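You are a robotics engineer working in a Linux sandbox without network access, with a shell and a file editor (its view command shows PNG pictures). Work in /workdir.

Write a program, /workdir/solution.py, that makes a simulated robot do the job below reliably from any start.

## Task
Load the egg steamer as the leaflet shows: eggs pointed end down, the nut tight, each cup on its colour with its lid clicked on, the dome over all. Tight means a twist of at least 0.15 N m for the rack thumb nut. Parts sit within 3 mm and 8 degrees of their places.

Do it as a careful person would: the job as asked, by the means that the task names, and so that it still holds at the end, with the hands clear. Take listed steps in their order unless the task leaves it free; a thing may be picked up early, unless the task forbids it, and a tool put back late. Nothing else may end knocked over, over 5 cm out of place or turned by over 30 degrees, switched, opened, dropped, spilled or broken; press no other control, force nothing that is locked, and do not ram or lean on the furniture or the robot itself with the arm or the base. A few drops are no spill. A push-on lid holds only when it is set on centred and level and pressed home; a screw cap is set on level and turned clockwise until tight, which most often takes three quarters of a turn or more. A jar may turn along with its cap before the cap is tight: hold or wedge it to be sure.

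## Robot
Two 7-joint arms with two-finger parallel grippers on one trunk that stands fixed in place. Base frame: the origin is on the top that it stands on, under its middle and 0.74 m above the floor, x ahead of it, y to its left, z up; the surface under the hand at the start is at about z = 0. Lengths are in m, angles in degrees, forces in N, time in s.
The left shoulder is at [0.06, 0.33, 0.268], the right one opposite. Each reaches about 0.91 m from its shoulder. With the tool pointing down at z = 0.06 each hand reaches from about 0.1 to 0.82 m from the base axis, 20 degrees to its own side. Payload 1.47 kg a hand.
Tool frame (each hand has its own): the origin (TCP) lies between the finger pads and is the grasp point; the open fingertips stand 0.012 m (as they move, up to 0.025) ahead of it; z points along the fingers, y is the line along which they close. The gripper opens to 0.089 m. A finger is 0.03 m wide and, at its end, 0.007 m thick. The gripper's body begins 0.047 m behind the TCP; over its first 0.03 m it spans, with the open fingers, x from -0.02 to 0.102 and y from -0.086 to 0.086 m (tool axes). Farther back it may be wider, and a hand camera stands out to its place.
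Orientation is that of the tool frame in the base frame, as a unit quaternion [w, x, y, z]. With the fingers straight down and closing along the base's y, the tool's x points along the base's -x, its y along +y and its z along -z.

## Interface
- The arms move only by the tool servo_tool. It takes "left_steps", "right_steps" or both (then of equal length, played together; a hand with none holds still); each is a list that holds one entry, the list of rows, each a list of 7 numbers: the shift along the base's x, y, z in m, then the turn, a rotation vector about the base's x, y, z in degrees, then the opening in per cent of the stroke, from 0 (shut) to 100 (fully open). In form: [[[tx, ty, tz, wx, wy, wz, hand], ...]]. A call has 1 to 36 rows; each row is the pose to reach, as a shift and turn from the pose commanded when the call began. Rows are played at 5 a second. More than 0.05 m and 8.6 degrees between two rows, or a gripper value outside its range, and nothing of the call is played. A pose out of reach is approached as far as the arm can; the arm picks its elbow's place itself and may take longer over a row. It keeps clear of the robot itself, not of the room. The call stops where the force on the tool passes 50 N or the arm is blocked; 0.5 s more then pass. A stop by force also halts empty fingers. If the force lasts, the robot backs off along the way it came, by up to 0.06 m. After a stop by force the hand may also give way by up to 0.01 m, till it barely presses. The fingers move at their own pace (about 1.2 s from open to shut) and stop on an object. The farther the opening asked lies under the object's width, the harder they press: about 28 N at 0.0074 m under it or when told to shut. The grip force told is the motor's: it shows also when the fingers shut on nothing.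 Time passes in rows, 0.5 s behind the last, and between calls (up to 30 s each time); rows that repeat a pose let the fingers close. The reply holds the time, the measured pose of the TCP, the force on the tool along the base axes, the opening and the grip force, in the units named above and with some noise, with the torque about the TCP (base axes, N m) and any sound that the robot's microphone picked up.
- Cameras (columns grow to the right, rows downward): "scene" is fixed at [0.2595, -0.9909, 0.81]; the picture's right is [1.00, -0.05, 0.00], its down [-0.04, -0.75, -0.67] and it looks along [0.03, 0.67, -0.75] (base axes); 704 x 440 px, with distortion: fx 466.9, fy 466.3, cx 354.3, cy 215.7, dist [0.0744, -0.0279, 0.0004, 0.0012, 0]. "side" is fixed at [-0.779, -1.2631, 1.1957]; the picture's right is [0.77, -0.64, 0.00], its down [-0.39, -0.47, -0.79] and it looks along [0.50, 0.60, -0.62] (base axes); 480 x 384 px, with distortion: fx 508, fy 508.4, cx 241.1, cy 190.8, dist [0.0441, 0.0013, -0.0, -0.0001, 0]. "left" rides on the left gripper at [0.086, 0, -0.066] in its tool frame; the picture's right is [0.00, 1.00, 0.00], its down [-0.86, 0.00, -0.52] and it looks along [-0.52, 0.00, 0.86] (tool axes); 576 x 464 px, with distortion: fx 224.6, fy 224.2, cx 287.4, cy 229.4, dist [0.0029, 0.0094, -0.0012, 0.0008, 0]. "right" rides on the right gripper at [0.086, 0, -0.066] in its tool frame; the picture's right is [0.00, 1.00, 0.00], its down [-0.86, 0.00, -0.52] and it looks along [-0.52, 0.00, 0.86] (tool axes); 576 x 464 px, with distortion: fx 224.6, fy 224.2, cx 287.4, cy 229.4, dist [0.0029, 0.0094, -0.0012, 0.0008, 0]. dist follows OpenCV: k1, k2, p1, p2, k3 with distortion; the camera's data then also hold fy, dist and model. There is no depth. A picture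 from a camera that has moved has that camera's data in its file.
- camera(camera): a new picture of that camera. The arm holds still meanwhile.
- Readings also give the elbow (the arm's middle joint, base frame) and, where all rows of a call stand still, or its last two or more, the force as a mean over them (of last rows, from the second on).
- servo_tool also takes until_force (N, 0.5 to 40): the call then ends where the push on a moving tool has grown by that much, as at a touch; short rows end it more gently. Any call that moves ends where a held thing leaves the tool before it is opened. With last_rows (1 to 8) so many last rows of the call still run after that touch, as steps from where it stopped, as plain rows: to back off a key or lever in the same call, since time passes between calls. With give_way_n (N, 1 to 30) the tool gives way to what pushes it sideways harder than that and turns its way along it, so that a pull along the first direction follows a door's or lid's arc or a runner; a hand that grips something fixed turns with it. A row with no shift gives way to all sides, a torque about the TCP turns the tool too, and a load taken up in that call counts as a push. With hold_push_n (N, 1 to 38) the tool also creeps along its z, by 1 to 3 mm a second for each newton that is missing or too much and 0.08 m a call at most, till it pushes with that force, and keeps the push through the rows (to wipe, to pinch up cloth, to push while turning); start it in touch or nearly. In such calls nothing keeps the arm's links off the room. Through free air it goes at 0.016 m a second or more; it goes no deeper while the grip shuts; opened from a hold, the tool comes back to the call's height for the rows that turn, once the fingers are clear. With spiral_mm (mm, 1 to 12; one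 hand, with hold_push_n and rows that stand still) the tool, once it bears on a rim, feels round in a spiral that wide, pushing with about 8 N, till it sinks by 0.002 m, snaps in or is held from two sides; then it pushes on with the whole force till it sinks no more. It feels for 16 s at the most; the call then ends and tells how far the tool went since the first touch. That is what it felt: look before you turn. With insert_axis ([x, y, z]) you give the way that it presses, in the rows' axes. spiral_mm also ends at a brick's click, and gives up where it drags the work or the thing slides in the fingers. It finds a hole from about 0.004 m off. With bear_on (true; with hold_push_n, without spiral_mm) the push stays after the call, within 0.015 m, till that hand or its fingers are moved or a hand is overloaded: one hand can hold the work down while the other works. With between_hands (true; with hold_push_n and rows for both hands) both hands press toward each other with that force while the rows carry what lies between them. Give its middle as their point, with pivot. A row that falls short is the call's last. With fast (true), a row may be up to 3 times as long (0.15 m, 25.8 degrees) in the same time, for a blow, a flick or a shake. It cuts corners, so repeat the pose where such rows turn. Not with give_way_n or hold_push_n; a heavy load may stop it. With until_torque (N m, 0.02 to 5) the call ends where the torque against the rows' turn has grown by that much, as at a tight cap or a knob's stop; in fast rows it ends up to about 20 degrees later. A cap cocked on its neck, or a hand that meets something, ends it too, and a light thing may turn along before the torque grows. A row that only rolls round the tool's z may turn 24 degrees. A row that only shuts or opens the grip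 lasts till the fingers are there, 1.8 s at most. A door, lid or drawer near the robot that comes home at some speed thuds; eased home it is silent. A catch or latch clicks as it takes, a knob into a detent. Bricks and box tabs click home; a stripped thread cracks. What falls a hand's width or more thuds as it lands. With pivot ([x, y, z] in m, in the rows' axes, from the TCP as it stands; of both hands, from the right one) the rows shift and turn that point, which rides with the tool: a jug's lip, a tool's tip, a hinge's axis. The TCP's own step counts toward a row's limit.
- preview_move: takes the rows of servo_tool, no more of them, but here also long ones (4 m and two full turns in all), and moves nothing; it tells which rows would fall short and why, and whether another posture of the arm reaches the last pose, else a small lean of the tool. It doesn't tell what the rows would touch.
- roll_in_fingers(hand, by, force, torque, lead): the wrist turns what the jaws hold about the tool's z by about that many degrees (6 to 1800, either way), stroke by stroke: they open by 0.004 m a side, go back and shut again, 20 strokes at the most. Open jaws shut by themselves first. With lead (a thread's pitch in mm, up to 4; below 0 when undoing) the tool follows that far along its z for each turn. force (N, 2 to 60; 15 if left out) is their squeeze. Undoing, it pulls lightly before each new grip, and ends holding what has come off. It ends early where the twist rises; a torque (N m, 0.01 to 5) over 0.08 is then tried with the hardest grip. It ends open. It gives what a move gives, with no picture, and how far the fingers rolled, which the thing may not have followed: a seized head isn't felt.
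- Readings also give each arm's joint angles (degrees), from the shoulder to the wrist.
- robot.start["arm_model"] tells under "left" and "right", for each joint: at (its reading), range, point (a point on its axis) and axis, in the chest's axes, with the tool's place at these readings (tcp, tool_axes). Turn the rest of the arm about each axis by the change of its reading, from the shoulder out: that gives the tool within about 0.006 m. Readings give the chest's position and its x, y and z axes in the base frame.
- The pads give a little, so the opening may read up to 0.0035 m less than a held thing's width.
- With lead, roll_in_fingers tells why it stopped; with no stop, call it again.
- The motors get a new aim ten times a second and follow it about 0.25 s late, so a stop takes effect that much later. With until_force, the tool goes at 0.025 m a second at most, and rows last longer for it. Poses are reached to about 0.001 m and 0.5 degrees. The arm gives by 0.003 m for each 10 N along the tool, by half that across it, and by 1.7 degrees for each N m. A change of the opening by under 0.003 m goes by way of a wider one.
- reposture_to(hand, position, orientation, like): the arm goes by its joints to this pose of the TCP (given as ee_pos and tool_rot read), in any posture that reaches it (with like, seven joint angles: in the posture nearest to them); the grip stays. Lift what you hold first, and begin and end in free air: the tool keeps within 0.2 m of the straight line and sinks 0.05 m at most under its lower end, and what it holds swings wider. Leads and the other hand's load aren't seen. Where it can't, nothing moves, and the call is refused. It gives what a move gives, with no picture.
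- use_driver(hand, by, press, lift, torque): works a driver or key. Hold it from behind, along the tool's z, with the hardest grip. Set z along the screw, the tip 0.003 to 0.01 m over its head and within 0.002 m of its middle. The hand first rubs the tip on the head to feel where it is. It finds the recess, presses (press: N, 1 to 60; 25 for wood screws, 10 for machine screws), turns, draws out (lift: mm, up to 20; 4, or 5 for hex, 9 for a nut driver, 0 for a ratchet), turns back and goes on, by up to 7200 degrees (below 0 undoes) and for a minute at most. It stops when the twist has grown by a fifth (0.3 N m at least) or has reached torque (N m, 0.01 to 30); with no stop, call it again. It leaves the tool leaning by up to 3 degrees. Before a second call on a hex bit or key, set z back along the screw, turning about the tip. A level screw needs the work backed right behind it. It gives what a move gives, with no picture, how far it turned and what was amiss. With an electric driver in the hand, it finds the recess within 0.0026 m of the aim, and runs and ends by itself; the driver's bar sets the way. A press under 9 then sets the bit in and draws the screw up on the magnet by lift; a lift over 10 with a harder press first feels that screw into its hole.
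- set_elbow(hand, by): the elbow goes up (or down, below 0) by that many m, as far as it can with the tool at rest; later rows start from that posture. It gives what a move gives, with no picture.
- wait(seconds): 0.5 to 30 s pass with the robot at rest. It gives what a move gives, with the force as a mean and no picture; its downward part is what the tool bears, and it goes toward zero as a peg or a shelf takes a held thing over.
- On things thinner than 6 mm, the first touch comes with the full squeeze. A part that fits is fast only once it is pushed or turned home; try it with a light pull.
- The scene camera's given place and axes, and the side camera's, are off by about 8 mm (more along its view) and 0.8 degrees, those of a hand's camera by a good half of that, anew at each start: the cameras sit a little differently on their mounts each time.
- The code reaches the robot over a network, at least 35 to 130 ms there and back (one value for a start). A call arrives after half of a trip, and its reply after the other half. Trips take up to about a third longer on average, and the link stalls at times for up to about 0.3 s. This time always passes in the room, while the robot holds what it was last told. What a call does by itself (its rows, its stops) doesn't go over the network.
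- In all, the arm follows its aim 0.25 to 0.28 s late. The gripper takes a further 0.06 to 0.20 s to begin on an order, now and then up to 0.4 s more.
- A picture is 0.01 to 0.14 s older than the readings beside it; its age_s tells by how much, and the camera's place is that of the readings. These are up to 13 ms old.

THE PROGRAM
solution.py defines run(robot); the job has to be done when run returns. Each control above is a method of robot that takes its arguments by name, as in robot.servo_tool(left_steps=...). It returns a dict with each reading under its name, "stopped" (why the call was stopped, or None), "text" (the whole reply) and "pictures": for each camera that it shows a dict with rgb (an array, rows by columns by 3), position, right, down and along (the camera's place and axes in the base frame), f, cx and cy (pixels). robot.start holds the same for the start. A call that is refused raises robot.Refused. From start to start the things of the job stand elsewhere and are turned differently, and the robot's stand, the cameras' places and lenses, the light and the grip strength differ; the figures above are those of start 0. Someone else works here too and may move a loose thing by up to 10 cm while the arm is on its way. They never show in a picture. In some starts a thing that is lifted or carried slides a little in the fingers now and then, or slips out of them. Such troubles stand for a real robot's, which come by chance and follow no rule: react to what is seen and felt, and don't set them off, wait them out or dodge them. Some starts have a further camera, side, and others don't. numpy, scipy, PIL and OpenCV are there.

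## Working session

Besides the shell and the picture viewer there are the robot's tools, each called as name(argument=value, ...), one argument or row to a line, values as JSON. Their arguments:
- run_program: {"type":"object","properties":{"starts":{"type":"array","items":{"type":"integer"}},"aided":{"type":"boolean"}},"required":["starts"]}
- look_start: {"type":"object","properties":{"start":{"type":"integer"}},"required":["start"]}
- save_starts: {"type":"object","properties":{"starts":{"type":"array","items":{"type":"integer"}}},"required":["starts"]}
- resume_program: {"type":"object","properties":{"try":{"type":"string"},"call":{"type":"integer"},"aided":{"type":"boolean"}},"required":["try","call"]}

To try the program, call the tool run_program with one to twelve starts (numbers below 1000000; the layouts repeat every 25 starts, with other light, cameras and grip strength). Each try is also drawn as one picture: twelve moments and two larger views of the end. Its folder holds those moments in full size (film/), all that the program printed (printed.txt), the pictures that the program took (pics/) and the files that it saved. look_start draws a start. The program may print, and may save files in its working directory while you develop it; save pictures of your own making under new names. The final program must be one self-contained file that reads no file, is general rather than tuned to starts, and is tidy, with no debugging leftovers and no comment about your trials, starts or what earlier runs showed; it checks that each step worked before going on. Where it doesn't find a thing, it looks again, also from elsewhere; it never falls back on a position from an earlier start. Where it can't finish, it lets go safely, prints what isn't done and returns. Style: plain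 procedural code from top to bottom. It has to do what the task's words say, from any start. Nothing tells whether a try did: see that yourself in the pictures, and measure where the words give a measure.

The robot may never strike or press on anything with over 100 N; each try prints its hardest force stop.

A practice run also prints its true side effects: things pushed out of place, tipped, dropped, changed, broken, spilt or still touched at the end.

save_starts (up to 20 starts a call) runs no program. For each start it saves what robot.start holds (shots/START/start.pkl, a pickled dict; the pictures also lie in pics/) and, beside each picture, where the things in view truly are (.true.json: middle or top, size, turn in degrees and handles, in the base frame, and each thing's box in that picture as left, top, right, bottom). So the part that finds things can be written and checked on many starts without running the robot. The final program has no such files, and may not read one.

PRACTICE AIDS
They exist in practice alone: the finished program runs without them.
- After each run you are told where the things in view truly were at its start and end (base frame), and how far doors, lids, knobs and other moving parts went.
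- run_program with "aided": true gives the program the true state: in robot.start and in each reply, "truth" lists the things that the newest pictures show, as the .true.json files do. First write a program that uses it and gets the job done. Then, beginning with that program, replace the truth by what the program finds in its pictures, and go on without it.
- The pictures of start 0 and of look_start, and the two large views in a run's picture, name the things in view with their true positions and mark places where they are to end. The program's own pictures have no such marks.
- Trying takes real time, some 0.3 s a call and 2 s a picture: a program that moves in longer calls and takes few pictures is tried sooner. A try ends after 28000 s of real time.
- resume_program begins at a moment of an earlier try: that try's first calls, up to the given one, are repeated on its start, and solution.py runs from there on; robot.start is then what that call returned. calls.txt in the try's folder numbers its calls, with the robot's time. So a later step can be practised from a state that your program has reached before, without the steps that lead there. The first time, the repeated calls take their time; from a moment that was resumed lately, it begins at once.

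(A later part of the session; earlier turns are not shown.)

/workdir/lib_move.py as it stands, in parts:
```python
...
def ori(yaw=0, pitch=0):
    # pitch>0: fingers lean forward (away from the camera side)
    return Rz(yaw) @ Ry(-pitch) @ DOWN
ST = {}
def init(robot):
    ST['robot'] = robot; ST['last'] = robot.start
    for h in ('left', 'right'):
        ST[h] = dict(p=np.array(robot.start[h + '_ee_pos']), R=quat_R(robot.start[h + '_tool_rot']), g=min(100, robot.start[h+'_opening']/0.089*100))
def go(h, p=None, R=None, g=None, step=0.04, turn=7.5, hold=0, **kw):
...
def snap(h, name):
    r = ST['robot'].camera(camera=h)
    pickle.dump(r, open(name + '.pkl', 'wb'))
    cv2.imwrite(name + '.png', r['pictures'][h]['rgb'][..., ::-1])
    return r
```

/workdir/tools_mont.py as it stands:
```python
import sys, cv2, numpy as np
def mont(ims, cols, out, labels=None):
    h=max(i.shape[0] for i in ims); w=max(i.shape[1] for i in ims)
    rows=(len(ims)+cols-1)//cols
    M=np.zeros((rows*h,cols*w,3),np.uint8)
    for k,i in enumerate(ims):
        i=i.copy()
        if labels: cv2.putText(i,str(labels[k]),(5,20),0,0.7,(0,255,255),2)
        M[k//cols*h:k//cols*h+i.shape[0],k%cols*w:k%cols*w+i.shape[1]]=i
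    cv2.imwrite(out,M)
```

View /workdir/tmp/m0.png

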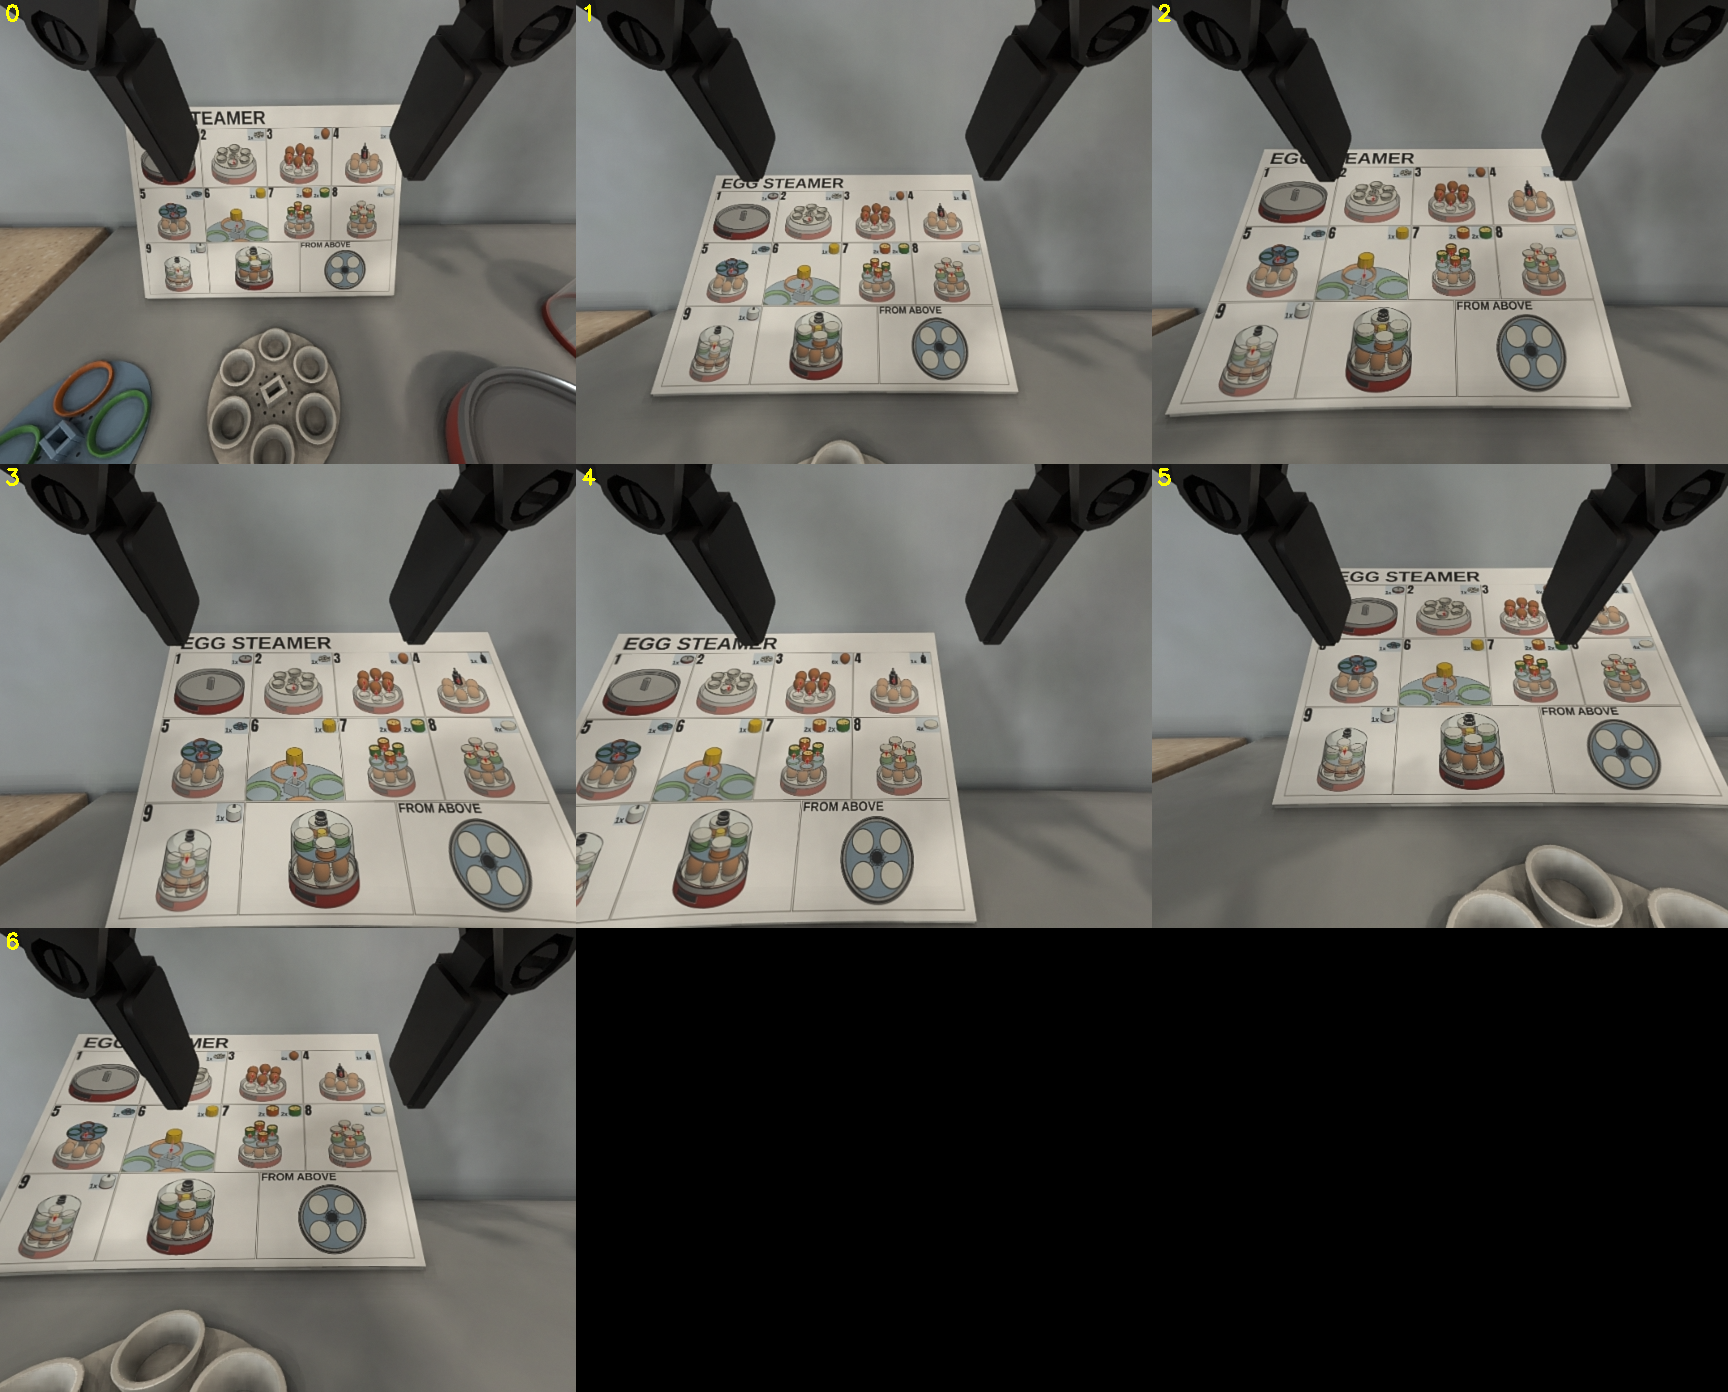

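```bash
cd /workdir; python3 - <<'E'
import cv2
from tools_mont import mont
ims=[cv2.imread(f'runs/003_start0/b{s}.png') for s in range(6)]
mont(ims,3,'tmp/m0.png',range(7))
ims=[cv2.imread(f'runs/003_start0/c{s}.png') for s in range(6)]
mont(ims,3,'tmp/m1.png',range(7))
im=cv2.imread('runs/003_start0/a3.png')[::-1,::-1]
cv2.imwrite('tmp/m2.png',cv2.resize(im[160:464,100:576],None,fx=4,fy=4,interpolation=cv2.INTER_CUBIC))
E
```

```text
(no output)
```

View /workdir/tmp/m0.png

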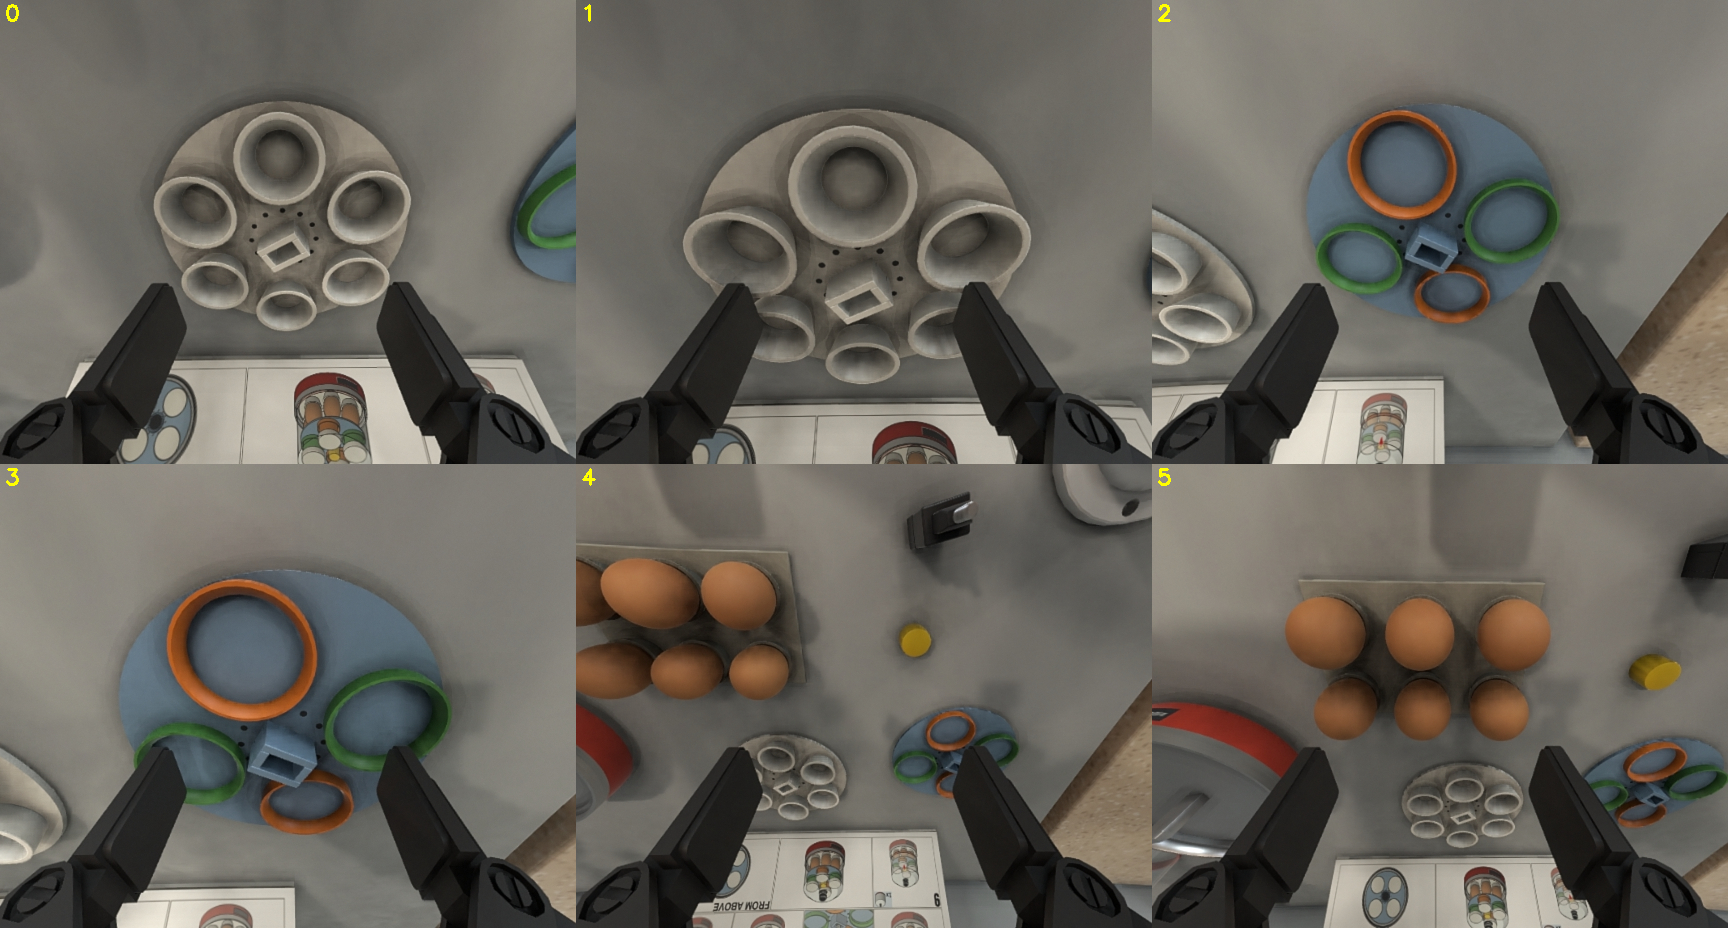

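View /workdir/tmp/m1.png

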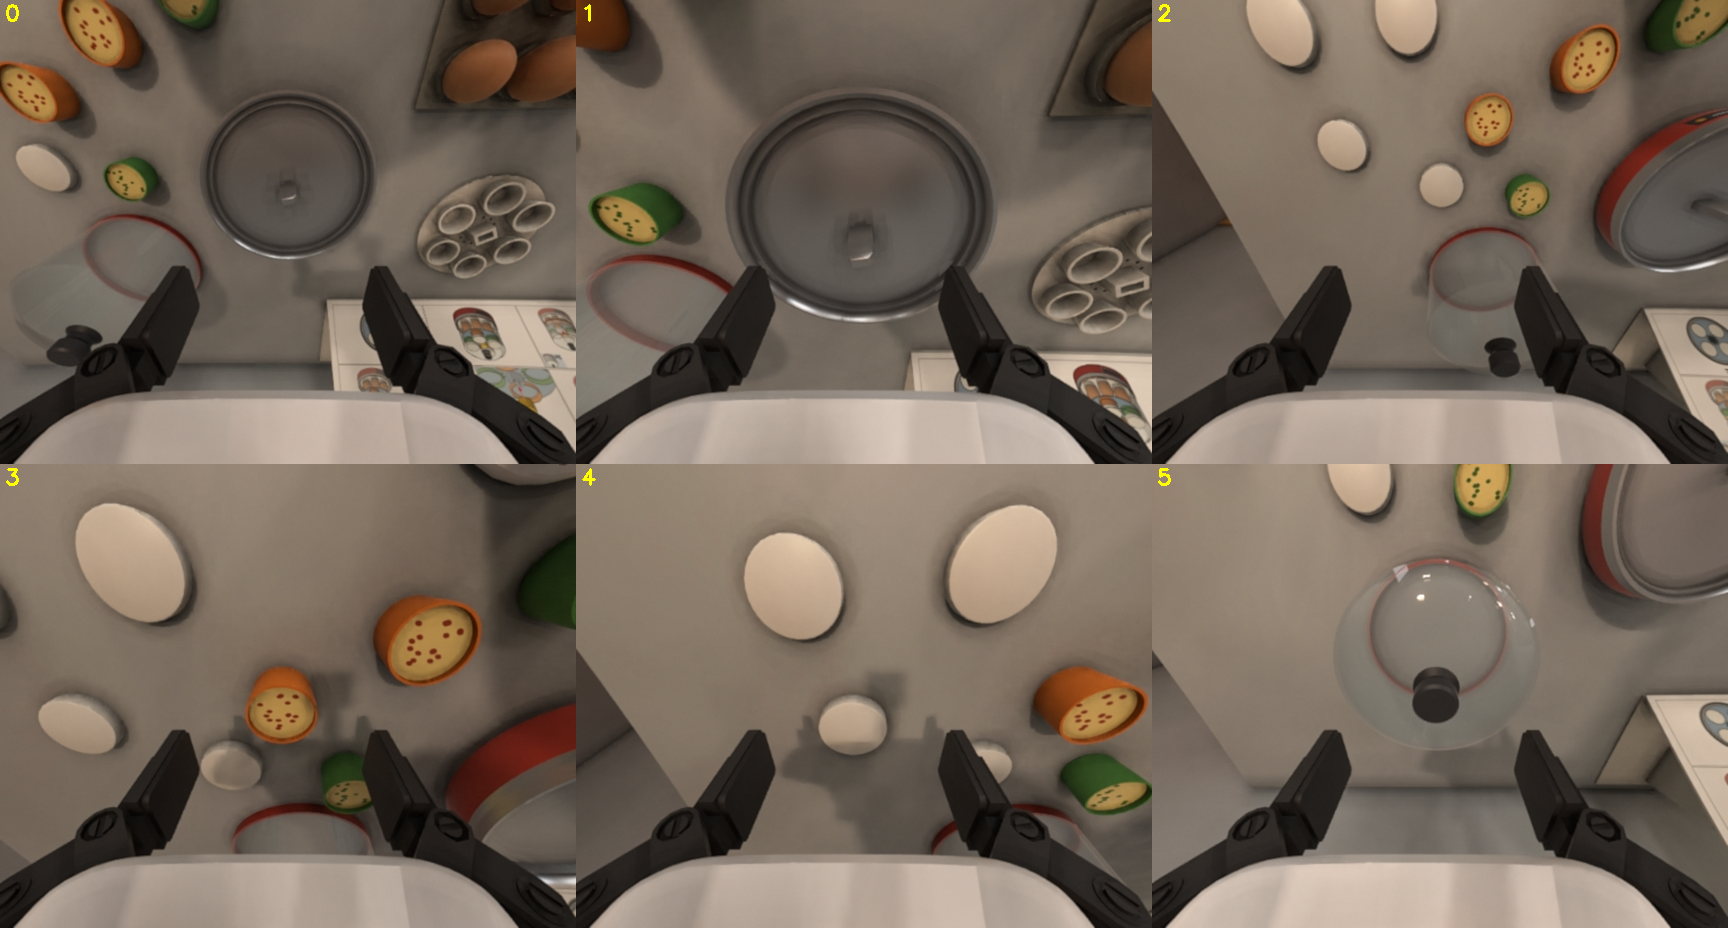

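View /workdir/tmp/m2.png

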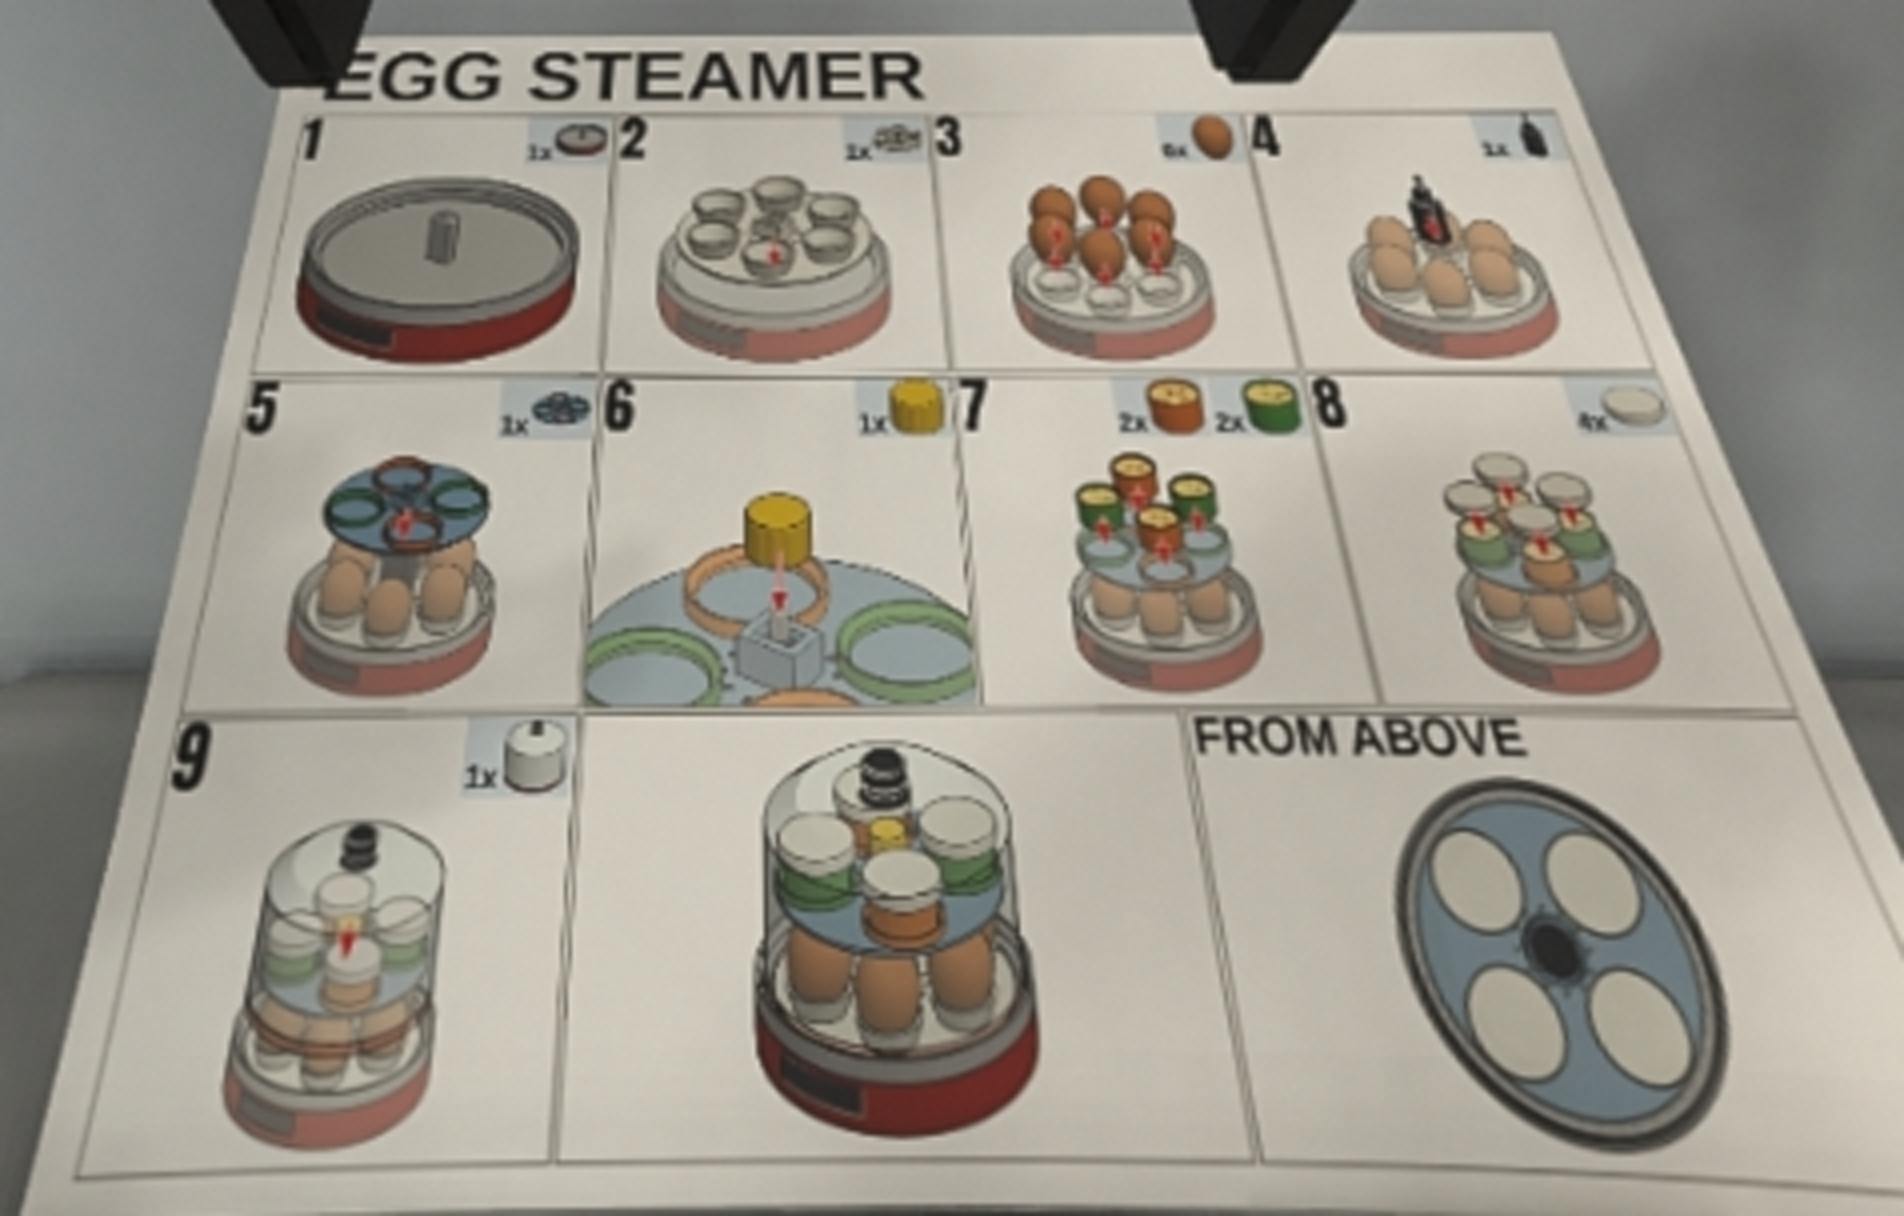

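```bash
cd /workdir; python3 - <<'E'
import json, pickle, numpy as np, collections
L=np.array([.06,.33]);R=np.array([.06,-.33])
for s in range(25):
    t=json.load(open(f'shots/{s}/pics/000_scene.true.json'))['things']
    o=f'{s:2d} '
    eg=[]
    for x in t:
        c=np.array(x['centre'][:2]); dl=np.linalg.norm(c-L); dr=np.linalg.norm(c-R)
        n={'egg steamer base':'B','egg rack':'ER','brown egg':'e','tier post':'P','cup rack':'CR','green egg bite cup':'c','orange egg bite cup':'c','steamer dome':'D','rack thumb nut':'N'}[x['name']]
        if n=='e': eg.append((dl,dr)); continue
        o+=f'{n} {dl*100:.0f}/{dr*100:.0f}  '
    eg=np.array(eg)*100
    print(o, 'e %.0f-%.0f/%.0f-%.0f'%(eg[:,0].min(),eg[:,0].max(),eg[:,1].min(),eg[:,1].max()))
E
```

```text
 0 B 60/29  ER 44/51  P 14/53  CR 31/67  c 63/11  c 71/14  c 77/27  c 80/21  D 86/41  N 19/55   e 28-41/30-43
 1 B 58/24  ER 43/50  P 22/56  CR 35/68  c 72/16  c 81/19  c 76/28  c 83/29  D 82/44  N 14/55   e 25-38/34-46
 2 B 61/21  ER 43/43  P 21/48  CR 31/60  c 75/9  c 85/21  c 78/18  c 86/26  D 91/38  N 21/45   e 27-40/28-41
 3 B 60/19  ER 46/42  P 23/43  CR 30/61  c 76/14  c 76/10  c 76/20  c 85/21  D 87/36  N 12/54   e 28-41/29-41
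 4 B 63/24  ER 49/43  P 27/47  CR 38/60  c 76/18  c 85/22  c 78/26  c 85/30  D 85/46  N 19/51   e 32-44/26-38
 5 B 62/22  ER 49/45  P 27/47  CR 34/64  c 77/15  c 86/25  c 81/29  c 78/22  D 87/49  N 14/56   e 30-42/26-39
 6 B 65/27  ER 52/44  P 26/42  CR 34/58  c 68/10  c 78/17  c 78/27  c 87/26  D 89/42  N 16/54   e 36-48/19-32
 7 B 62/21  ER 44/46  P 20/50  CR 27/60  c 76/11  c 84/20  c 77/20  c 86/24  D 88/36  N 24/42   e 29-42/28-41
 8 B 61/19  ER 42/38  P 18/49  CR 31/63  c 75/9  c 83/18  c 76/16  c 83/23  D 91/37  N 13/54   e 26-38/29-41
 9 B 62/19  ER 44/46  P 21/45  CR 28/57  c 76/12  c 82/16  c 78/18  c 86/25  D 93/38  N 15/55   e 30-42/27-40
10 B 58/34  ER 41/53  P 22/63  CR 35/74  c 58/14  c 70/14  c 71/28  c 80/29  D 83/43  N 17/63   e 29-41/28-41
11 B 58/34  ER 45/56  P 14/55  CR 38/75  c 65/14  c 75/18  c 70/22  c 79/29  D 86/47  N 12/62   e 22-34/35-47
12 B 64/25  ER 48/44  P 22/50  CR 36/62  c 77/17  c 75/10  c 81/27  c 84/21  D 92/42  N 21/59   e 30-43/27-39
13 B 66/26  ER 48/40  P 20/47  CR 34/57  c 74/11  c 84/18  c 78/20  c 85/25  D 93/42  N 18/55   e 33-46/23-35
14 B 67/31  ER 53/44  P 23/50  CR 40/59  c 74/13  c 82/17  c 81/24  c 87/34  D 95/49  N 16/57   e 27-40/31-43
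15 B 58/33  ER 38/56  P 13/60  CR 36/70  c 57/12  c 69/11  c 70/21  c 79/33  D 86/47  N 21/69   e 17-30/40-53
16 B 58/35  ER 46/53  P 28/52  CR 39/74  c 61/13  c 76/16  c 71/30  c 70/22  D 84/46  N 13/66   e 22-34/35-48
17 B 65/26  ER 49/50  P 20/50  CR 37/66  c 77/16  c 86/26  c 78/25  c 88/34  D 95/49  N 35/48   e 31-43/27-40
18 B 65/22  ER 49/43  P 19/49  CR 36/63  c 78/18  c 76/11  c 80/28  c 87/30  D 93/45  N 18/61   e 33-45/24-36
19 B 58/24  ER 45/52  P 22/46  CR 32/67  c 73/16  c 79/17  c 78/31  c 75/24  D 82/49  N 12/56   e 28-41/29-42
20 B 65/29  ER 51/45  P 22/48  CR 38/67  c 71/14  c 78/15  c 79/24  c 87/27  D 96/47  N 16/58   e 38-50/19-32
21 B 58/35  ER 45/58  P 16/60  CR 36/75  c 68/17  c 77/22  c 70/24  c 80/30  D 87/44  N 29/58   e 21-33/39-51
22 B 63/23  ER 46/45  P 26/50  CR 35/63  c 75/12  c 82/18  c 75/21  c 82/22  D 93/42  N 18/60   e 28-40/28-40
23 B 67/30  ER 46/46  P 22/54  CR 35/65  c 66/14  c 75/13  c 82/25  c 89/35  D 95/50  N 26/48   e 31-44/26-39
24 B 51/30  ER 36/57  P 16/64  CR 32/76  c 62/15  c 58/10  c 67/22  c 74/24  D 76/44  N 13/71   e 14-27/43-55
```

```bash
cd /workdir; cat lib_move.py > solution.py; cat >> solution.py <<'E'
def prev(h, p, R, g=65):
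    s = ST[h]
    w = Rot.from_matrix(R @ s['R'].T).as_rotvec(degrees=True)
    row = [float(x) for x in [*(np.array(p) - s['p']), *w, g]]
    try:
        r = ST['robot'].preview_move(**{h + '_steps': [[row]]})
    except ST['robot'].Refused as e:
        return {'text': 'REFUSED ' + str(e)}
    return r
def run(robot):
    init(robot)
    c = np.array([0.072, -0.421, 0.02])
    head = np.degrees(np.arctan2(c[1] + 0.33, c[0] - 0.06))
    go('right', [0.09, -0.58, 0.2], ori(head + 140, 0), 65)
    r = go('right', [0.09, -0.58, 0.15], ori(head + 180, 0), 65); print(r['text'])
    snap('right', 'a0')
    first = True
    for rel in (180, 150, 120, 90, 60, 210, 240, 270, 300):
        for pitch in (-30, -20, -10, 0, 10, 20, 30, 45):
            t = time.time()
            r = prev('right', c, ori(head + rel, pitch))
            if first: print(r); first = False
            print(rel, pitch, round(time.time() - t, 2), r['text'].replace('\n', ' | '))
    print('done\n' * 40)
E
```

```text
(no output)
```

run_program(
  starts=[2],
)

```text
start 2: the program ran to its end; ended at 14 s after 75 calls; force stops 0; side effects: none; picture: runs/004_start2/film.png
truly, at the start (base frame, m): egg steamer base middle [0.251, -0.248, 0.039], turned -68.0 degrees; egg rack middle [0.333, -0.002, 0.01], turned -79.0 degrees; brown egg middle [0.111, 0.06, 0.032], turned -88.0 degrees; brown egg middle [0.112, 0.002, 0.032], turned -88.0 degrees; brown egg middle [0.114, -0.056, 0.032], turned -88.0 degrees; brown egg middle [0.169, 0.062, 0.032], turned -88.0 degrees; brown egg middle [0.17, 0.004, 0.032], turned -88.0 degrees; brown egg middle [0.172, -0.054, 0.032], turned -88.0 degrees; tier post middle [0.152, 0.138, 0.041], turned -68.0 degrees; cup rack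 middle [0.343, 0.2, 0.01], turned -91.0 degrees; green egg bite cup middle [0.072, -0.421, 0.015], turned -109.0 degrees; orange egg bite cup middle [0.151, -0.518, 0.015], turned -116.0 degrees; green egg bite cup middle [0.206, -0.433, 0.015], turned -103.0 degrees; orange egg bite cup middle [0.238, -0.515, 0.015], turned -89.0 degrees; steamer dome middle [0.395, -0.513, 0.075], turned -109.0 degrees; rack thumb nut middle [0.043, 0.124, 0.009], turned -110.0 degrees
truly, at the end (base frame, m): egg steamer base middle [0.251, -0.248, 0.039], turned -68.0 degrees; egg rack middle [0.333, -0.002, 0.01], turned -79.0 degrees; brown egg middle [0.111, 0.06, 0.032], turned -88.0 degrees; brown egg middle [0.112, 0.002, 0.032], turned -88.0 degrees; brown egg middle [0.114, -0.056, 0.032], turned -88.0 degrees; brown egg middle [0.169, 0.062, 0.032], turned -88.0 degrees; brown egg middle [0.17, 0.004, 0.032], turned -88.0 degrees; brown egg middle [0.172, -0.054, 0.032], turned -88.0 degrees; tier post middle [0.152, 0.138, 0.041], turned -68.0 degrees; cup rack middle [0.343, 0.2, 0.01], turned -91.0 degrees; green egg bite cup middle [0.072, -0.421, 0.015], turned -109.0 degrees; orange egg bite cup middle [0.151, -0.518, 0.015], turned -116.0 degrees; green egg bite cup middle [0.206, -0.433, 0.015], turned -103.0 degrees; orange egg bite cup middle [0.238, -0.515, 0.015], turned -89.0 degrees; steamer dome middle [0.395, -0.513, 0.075], turned -109.0 degrees; rack thumb nut middle [0.043, 0.124, 0.009], turned -110.0 degrees
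end (1 is at the shoulder); short by 0.086 m and 37.0 degrees; no clear posture reaches the last pose from here)
270 10 0.66 right hand would fall short: row 1 (row 1: joint 2, 4 at its end (1 is at the shoulder); short by 0.073 m and 32.0 degrees; no clear posture reaches the last pose from here)
270 20 0.69 right hand would fall short: row 1 (row 1: joint 2, 4 at its end (1 is at the shoulder); short by 0.055 m and 24.0 degrees; no clear posture reaches the last pose from here)
270 30 0.73 right hand would fall short: row 1 (row 1: the arm would meet the robot's body; short by 0.049 m and 22.0 degrees; no clear posture reaches the last pose from here)
270 45 0.78 right hand would fall short: row 1 (row 1: the arm would meet the robot's body; short by 0.046 m and 22.0 degrees; no clear posture reaches the last pose from here)
300 -30 0.87 right hand would fall short: row 1 (row 1: the arm would meet the robot's body; short by 0.046 m and 27.0 degrees; no clear posture reaches the last pose from here)
300 -20 0.82 right hand would fall short: row 1 (row 1: the arm would meet the robot's body; short by 0.058 m and 34.0 degrees; no clear posture reaches the last pose from here)
300 -10 0.73 right hand would fall short: row 1 (row 1: joint 2, 4 at its end (1 is at the shoulder); short by 0.08 m and 46.0 degrees; no clear posture reaches the last pose from here)
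300 0 0.68 right hand would fall short: row 1 (row 1: joint 2, 4 at its end (1 is at the shoulder); short by 0.085 m and 49.0 degrees; no clear posture reaches the last pose from here)
300 10 0.72 right hand would fall short: row 1 (row 1: joint 2, 4 at its end (1 is at the shoulder); short by 0.085 m and 49.0 degrees; no clear posture reaches the last pose from here)
300 20 0.7 right hand would fall short: row 1 (row 1: joint 2, 4 at its end (1 is at the shoulder); short by 0.079 m and 45.0 degrees; no clear posture reaches the last pose from here)
300 30 0.74 right hand would fall short: row 1 (row 1: joint 2, 4 at its end (1 is at the shoulder); short by 0.07 m and 41.0 degrees; no clear posture reaches the last pose from here)
300 45 0.88 right hand would fall short: row 1 (row 1: the arm would meet the robot's body; short by 0.067 m and 40.0 degrees; no clear posture reaches the last pose from here)
done
done
done
done
done
done
done
done
done
done
done
done
done
done
done
done
done
done
done
done
done
done
done
done
done
done
done
done
done
done
done
done
done
done
done
done
done
done
done
done
```

```bash
cd /workdir; grep -v done runs/004_start2/printed.txt | sed -e 's/right hand would fall short: row 1 (row 1://; s/(1 is at the shoulder)//; s/no clear posture reaches the last pose from here/NOPOST/; s/the arm would meet the robot.s body/BODY/' | cut -c1-260 | tail -n +10
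```

```text
right_ee_pos: [0.09, -0.5796, 0.1497]
right_tool_rot: [0.001, 0.752, -0.659, 0.002]
right_ft_force: [0.2, 0.0, -0.6]
right_moment: [-0.01, 0.02, 0.0]
right_opening: 0.0579
right_gripper_force: 0.0
right_joint angles: [-67.5, -42.4, -16.4, 164.7, -13.0, 57.0, 9.8]
right_elbow: [-0.0161, -0.1862, 0.518]
right joints allow a turn about the tool's z of: [230.0, -230.0]
chest position: [-0.0001, -0.0002, 0.2678]
chest axes: [[1.0, 0.0, 0.0], [0.0, 1.0, 0.0], [0.0, 0.0, 1.0]]
head pan, tilt: [-21.7, 63.0]
{'stopped': None, 'text': ' joint 2, 4 at its end ; short by 0.133 m and 19.0 degrees; NOPOST)', 'right hand would fall short': 'row 1 (row 1: joint 2, 4 at its end (1 is at the shoulder); short by 0.133 m and 19.0 degrees; no clear posture reaches the last po
180 -30 0.51  joint 2, 4 at its end ; short by 0.133 m and 19.0 degrees; NOPOST)
180 -20 0.4  joint 2, 4 at its end ; short by 0.123 m and 12.0 degrees; NOPOST)
180 -10 0.51  joint 4 at its end ; short by 0.109 m and 5.0 degrees; NOPOST; it does with the tool turned by [30.0, 4.0, 0.0] degrees about the base axes)
180 0 0.5  joint 2, 4 at its end ; short by 0.084 m and 0.0 degrees; NOPOST; it does with the tool turned by [18.0, 24.0, 0.0] degrees about the base axes)
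180 10 0.5  joint 2, 4 at its end ; short by 0.051 m and 2.0 degrees; NOPOST; it does with the tool turned by [9.0, 12.0, 2.0] degrees about the base axes)
180 20 1.01 every row is in reach
180 30 0.31 every row is in reach
180 45 0.33 every row is in reach
150 -30 0.54  joint 2, 4 at its end ; short by 0.131 m and 26.0 degrees; NOPOST)
150 -20 0.54  joint 2, 4 at its end ; short by 0.121 m and 20.0 degrees; NOPOST)
150 -10 0.51  joint 2, 4 at its end ; short by 0.106 m and 16.0 degrees; NOPOST; it does with the tool turned by [28.0, 11.0, -4.0] degrees about the base axes)
150 0 0.56  joint 2, 4 at its end ; short by 0.084 m and 12.0 degrees; NOPOST; it does with the tool turned by [11.0, 28.0, 0.0] degrees about the base axes)
150 10 0.54  joint 2, 4 at its end ; short by 0.053 m and 8.0 degrees; NOPOST; it does with the tool turned by [14.0, 6.0, 2.0] degrees about the base axes)
150 20 0.61  BODY; short by 0.013 m and 2.0 degrees; NOPOST; it does with the tool turned by [5.0, 13.0, 5.0] degrees about the base axes)
150 30 0.33 every row is in reach
150 45 0.33 every row is in reach
120 -30 0.53  joint 2, 4 at its end ; short by 0.122 m and 39.0 degrees; NOPOST)
120 -20 0.55  joint 2, 4 at its end ; short by 0.113 m and 34.0 degrees; NOPOST)
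120 -10 0.53  joint 2, 4 at its end ; short by 0.101 m and 30.0 degrees; NOPOST)
120 0 0.55  joint 2, 4 at its end ; short by 0.086 m and 25.0 degrees; NOPOST)
120 10 0.59  joint 2, 4 at its end ; short by 0.062 m and 18.0 degrees; NOPOST)
120 20 0.65  BODY; short by 0.037 m and 11.0 degrees; NOPOST)
120 30 0.61  BODY; short by 0.018 m and 6.0 degrees; NOPOST)
120 45 0.73  BODY; short by 0.015 m and 5.0 degrees; NOPOST)
90 -30 0.64  joint 2, 4 at its end ; short by 0.096 m and 42.0 degrees; NOPOST)
90 -20 0.63  joint 2, 4 at its end ; short by 0.096 m and 41.0 degrees; NOPOST)
90 -10 0.63  joint 2, 4 at its end ; short by 0.092 m and 40.0 degrees; NOPOST)
90 0 0.65  joint 2, 4 at its end ; short by 0.086 m and 37.0 degrees; NOPOST)
90 10 0.61  joint 2, 4 at its end ; short by 0.075 m and 33.0 degrees; NOPOST)
90 20 0.72  joint 2, 4 at its end ; short by 0.06 m and 26.0 degrees; NOPOST)
90 30 0.76  BODY; short by 0.053 m and 24.0 degrees; NOPOST)
90 45 0.94  BODY; short by 0.044 m and 20.0 degrees; NOPOST)
60 -30 0.84  BODY; short by 0.06 m and 36.0 degrees; NOPOST)
60 -20 0.82  BODY; short by 0.062 m and 36.0 degrees; NOPOST)
60 -10 0.69  joint 2, 4 at its end ; short by 0.075 m and 43.0 degrees; NOPOST)
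60 0 0.7  joint 2, 4 at its end ; short by 0.085 m and 49.0 degrees; NOPOST)
60 10 0.67  joint 2, 4 at its end ; short by 0.087 m and 50.0 degrees; NOPOST)
60 20 0.75  joint 2, 4 at its end ; short by 0.084 m and 48.0 degrees; NOPOST)
60 30 0.81  joint 2, 4 at its end ; short by 0.076 m and 45.0 degrees; NOPOST)
60 45 0.99  BODY; short by 0.078 m and 48.0 degrees; NOPOST)
210 -30 0.49  joint 2, 4 at its end ; short by 0.132 m and 27.0 degrees; NOPOST)
210 -20 0.52  joint 2, 4 at its end ; short by 0.122 m and 21.0 degrees; NOPOST)
210 -10 0.54  joint 4 at its end ; short by 0.109 m and 17.0 degrees; NOPOST)
210 0 0.59  joint 2, 4 at its end ; short by 0.084 m and 12.0 degrees; NOPOST)
210 10 0.58  joint 2, 4 at its end ; short by 0.053 m and 8.0 degrees; NOPOST)
210 20 0.65  BODY; short by 0.016 m and 3.0 degrees; NOPOST)
210 30 1.4  BODY; short by 0.007 m and 1.0 degrees; NOPOST; it does with the tool turned by [6.0, 27.0, 11.0] degrees about the base axes)
210 45 0.68  BODY; short by 0.006 m and 2.0 degrees; NOPOST; it does with the tool turned by [8.0, 25.0, 15.0] degrees about the base axes)
240 -30 0.53  joint 2, 4 at its end ; short by 0.126 m and 40.0 degrees; NOPOST)
240 -20 0.56  joint 2, 4 at its end ; short by 0.115 m and 34.0 degrees; NOPOST)
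240 -10 0.56  joint 2, 4 at its end ; short by 0.103 m and 30.0 degrees; NOPOST)
240 0 0.54  joint 2, 4 at its end ; short by 0.086 m and 25.0 degrees; NOPOST)
240 10 0.62  joint 2, 4 at its end ; short by 0.062 m and 18.0 degrees; NOPOST)
240 20 0.67  BODY; short by 0.029 m and 9.0 degrees; NOPOST)
240 30 0.61  BODY; short by 0.022 m and 7.0 degrees; NOPOST)
240 45 0.74  BODY; short by 0.024 m and 9.0 degrees; NOPOST)
270 -30 0.6  joint 2, 4 at its end ; short by 0.105 m and 48.0 degrees; NOPOST)
270 -20 0.6  joint 2, 4 at its end ; short by 0.1 m and 44.0 degrees; NOPOST)
270 -10 0.6  joint 2, 4 at its end ; short by 0.094 m and 41.0 degrees; NOPOST)
270 0 0.66  joint 2, 4 at its end ; short by 0.086 m and 37.0 degrees; NOPOST)
270 10 0.66  joint 2, 4 at its end ; short by 0.073 m and 32.0 degrees; NOPOST)
270 20 0.69  joint 2, 4 at its end ; short by 0.055 m and 24.0 degrees; NOPOST)
270 30 0.73  BODY; short by 0.049 m and 22.0 degrees; NOPOST)
270 45 0.78  BODY; short by 0.046 m and 22.0 degrees; NOPOST)
300 -30 0.87  BODY; short by 0.046 m and 27.0 degrees; NOPOST)
300 -20 0.82  BODY; short by 0.058 m and 34.0 degrees; NOPOST)
300 -10 0.73  joint 2, 4 at its end ; short by 0.08 m and 46.0 degrees; NOPOST)
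300 0 0.68  joint 2, 4 at its end ; short by 0.085 m and 49.0 degrees; NOPOST)
300 10 0.72  joint 2, 4 at its end ; short by 0.085 m and 49.0 degrees; NOPOST)
300 20 0.7  joint 2, 4 at its end ; short by 0.079 m and 45.0 degrees; NOPOST)
300 30 0.74  joint 2, 4 at its end ; short by 0.07 m and 41.0 degrees; NOPOST)
300 45 0.88  BODY; short by 0.067 m and 40.0 degrees; NOPOST)
```

View /workdir/runs/004_start2/a0.png

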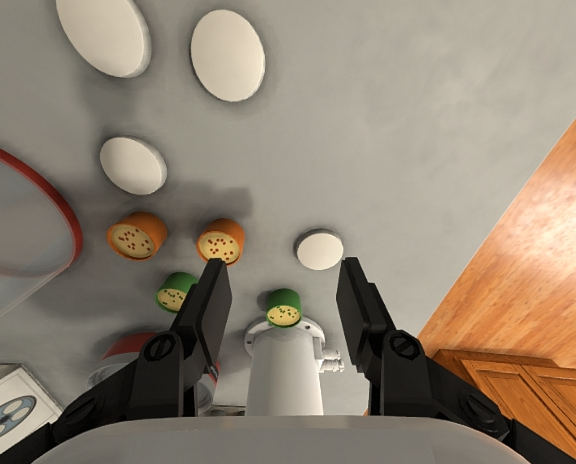

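```bash
cd /workdir; cat > lib_move.py <<'E'
import numpy as np, cv2, pickle, time
from scipy.spatial.transform import Rotation as Rot

def quat_R(q):
    return Rot.from_quat([q[1], q[2], q[3], q[0]]).as_matrix()
def Rz(d): return Rot.from_euler('z', d, degrees=True).as_matrix()
def Ry(d): return Rot.from_euler('y', d, degrees=True).as_matrix()
def Rx(d): return Rot.from_euler('x', d, degrees=True).as_matrix()
DOWN = np.diag([-1., 1., -1.])
def ori(yaw=0, lean=0):
    return Rz(yaw) @ Ry(-lean) @ DOWN
SH = {'left': np.array([0.06, 0.33]), 'right': np.array([0.06, -0.33])}
ST = {}
def wrap(a): return (a + 180) % 360 - 180
def init(robot):
    ST['robot'] = robot; ST['last'] = robot.start
    for h in ('left', 'right'):
        ST[h] = min(100, robot.start[h+'_opening']/0.089*100)
def pose(h):
    r = ST['last']; R = quat_R(r[h + '_tool_rot'])
    yaw = np.degrees(np.arctan2(-R[0, 1], R[1, 1]))
    lean = np.degrees(np.arctan2(-R[2, 0], -R[2, 2]))
    return np.array(r[h + '_ee_pos']), R, yaw, lean
def polar(h, p, yaw, lean, twist=None):
    d = p[:2] - SH[h]; head = np.degrees(np.arctan2(d[1], d[0]))
    t = wrap(yaw - head - 180)
    return np.array([np.hypot(*d), head, p[2], t, lean])
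def twist_now(h):
    p, R, yaw, lean = pose(h)
    c = polar(h, p, yaw, lean)
    j7 = ST['last'][h + '_joint angles'][6] * (1 if h == 'left' else 1)
    # twist is about -j7
    c[3] = -j7 + wrap(c[3] + j7)
    return c
def play(h, poses, g=None, hold=0, **kw):
    robot = ST['robot']
    g = ST[h] if g is None else g
    ST[h] = g
    poses = list(poses) + [poses[-1]] * hold
    while poses:
        p0, R0, _, _ = pose(h)
        rows = []
        for p, R in poses[:36]:
            w = Rot.from_matrix(R @ R0.T).as_rotvec(degrees=True)
            if np.linalg.norm(w) > 150: break
            rows.append([float(x) for x in [*(p - p0), *w, g]])
        poses = poses[len(rows):]
        r = ST['last'] = robot.servo_tool(**{h + '_steps': [rows]}, **kw)
        if r['stopped']:
            print('STOP', h, r['stopped']); break
    return r
def go(h, p, yaw, lean=0, g=None, hold=0, **kw):
    a = twist_now(h); b = polar(h, np.array(p, float), yaw, lean)
    d = b - a
    n = int(np.ceil(max(1e-3, np.linalg.norm([d[0], d[2], np.radians(d[1]) * max(a[0], b[0])]) / 0.04, np.hypot(d[1] + d[3], 1.4 * d[4]) / 7)))
    poses = []
    for k in range(1, n + 1):
        c = a + d * k / n
        poses.append((np.array([*(SH[h] + c[0] * np.array([np.cos(np.radians(c[1])), np.sin(np.radians(c[1]))])), c[2]]), ori(c[1] + c[3] + 180, c[4])))
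    r = play(h, poses, g, hold, **kw)
    p1, R1, _, _ = pose(h)
    print('go', h, np.round(p, 3), round(yaw), lean, 'err', np.round((p1 - p) * 1000, 1), np.round(Rot.from_matrix(R1 @ ori(yaw, lean).T).as_rotvec(degrees=True), 1), 'tw', round(b[3]), r[h + '_joint angles'])
    return r
def snap(h, name):
    r = ST['last'] = ST['robot'].camera(camera=h)
    pickle.dump(r, open(name + '.pkl', 'wb'))
    return r
CAMOFF = np.array([0.086, 0, -0.066]); CAMDIR = np.array([-0.5173, 0, 0.8558])
def aim(h, target, dist, yaw, lean, name, g=None):
    R = ori(yaw, lean)
    p = np.array(target) - R @ CAMDIR * dist - R @ CAMOFF
    go(h, p, yaw, lean, g, hold=1)
    return snap(h, name)
E
cat lib_move.py > solution.py; cat >> solution.py <<'E'
def run(robot):
    init(robot)
    t0 = time.time()
    CR = [0.36, 0.268, 0.01]; ER = [0.398, 0.052, 0.01]; B = [0.32, -0.209, 0.045]
    k = 0
    for yaw, lean, d in [(0,0,.25),(40,0,.2),(80,0,.16),(120,-20,.2),(160,0,.25),(200,15,.18),(240,0,.16),(280,-20,.25),(320,10,.2),(200,-31,.16)]:
        aim('left', CR, d, yaw, lean, f'Lcr{k}'); k += 1
    k = 0
    for yaw, lean, d in [(200,-20,.2),(250,0,.16),(290,-31,.2),(100,0,.16),(50,-20,.22),(0,0,.16),(0,20,.18)]:
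        aim('left', ER, d, yaw, lean, f'Ler{k}'); k += 1
    go('left', [0.35, 0.1, 0.2], 100, 0)
    P = [0.123, 0.2, 0.045]
    k = 0
    for yaw, lean, d in [(100,15,.2),(130,25,.18),(160,25,.18),(160,15,.17)]:
        aim('left', P, d, yaw, lean, f'Lpo{k}'); k += 1
    go('left', [0.3, 0.15, 0.2], 120, 0)
    E = [0.221, 0.01, 0.035]
    k = 0
    for yaw, lean, d in [(120,0,.18),(180,25,.17),(180,35,.16),(90,20,.18)]:
        aim('left', E, d, yaw, lean, f'Leg{k}'); k += 1
    go('left', [0.3, 0.15, 0.2], 120, 0)
    k = 0
    for yaw, lean, d in [(100,10,.16),(130,25,.15)]:
        aim('left', [0.203, 0.199, 0.01], d, yaw, lean, f'Lnu{k}'); k += 1
    go('left', [0.3, 0.3, 0.25], 120, 0)
    for g in (100, 75, 50, 25, 0):
        go('left', [0.3, 0.3, 0.25], 120, 0, g, hold=4); snap('left', f'Lfi{g}')
    go('left', [0.3, 0.45, 0.25], 120, 0, 100)
    print('t', time.time() - t0)
    k = 0
    for yaw, lean, d in [(0,0,.25),(330,0,.17),(300,0,.17),(260,-10,.2),(220,10,.2),(180,0,.25),(130,0,.25),(90,-10,.22),(70,0,.2),(300,25,.2),(260,25,.17)]:
        aim('right', B, d, yaw, lean, f'Rba{k}'); k += 1
    go('right', [0.4, -0.1, 0.2], 270, 0)
    k = 0
    for yaw, lean, d in [(270,0,.16),(330,-20,.2),(0,0,.2),(200,-20,.2),(150,0,.2),(100,0,.16)]:
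        aim('right', ER, d, yaw, lean, f'Rer{k}'); k += 1
    go('right', [0.4, -0.1, 0.25], 150, 0)
    go('right', [0.3, -0.55, 0.25], 120, 0)
    k = 0
    for yaw, lean, d in [(120,0,.16),(100,25,.15),(60,10,.15),(30,30,.15)]:
        aim('right', [0.236, -0.449, 0.02], d, yaw, lean, f'Rcu{k}'); k += 1
    k = 0
    for yaw, lean, d in [(30,0,.15),(80,25,.15),(130,30,.15)]:
        aim('right', [0.25, -0.6, 0.01], d, yaw, lean, f'Rli{k}'); k += 1
    go('right', [0.3, -0.55, 0.25], 120, 0)
    k = 0
    for yaw, lean, d in [(90,0,.25),(50,25,.3),(0,0,.25),(130,10,.25)]:
        aim('right', [0.457, -0.43, 0.11], d, yaw, lean, f'Rdo{k}'); k += 1
    print('t', time.time() - t0)
    print('.\n' * 400)
E
```

```text
(no output)
```

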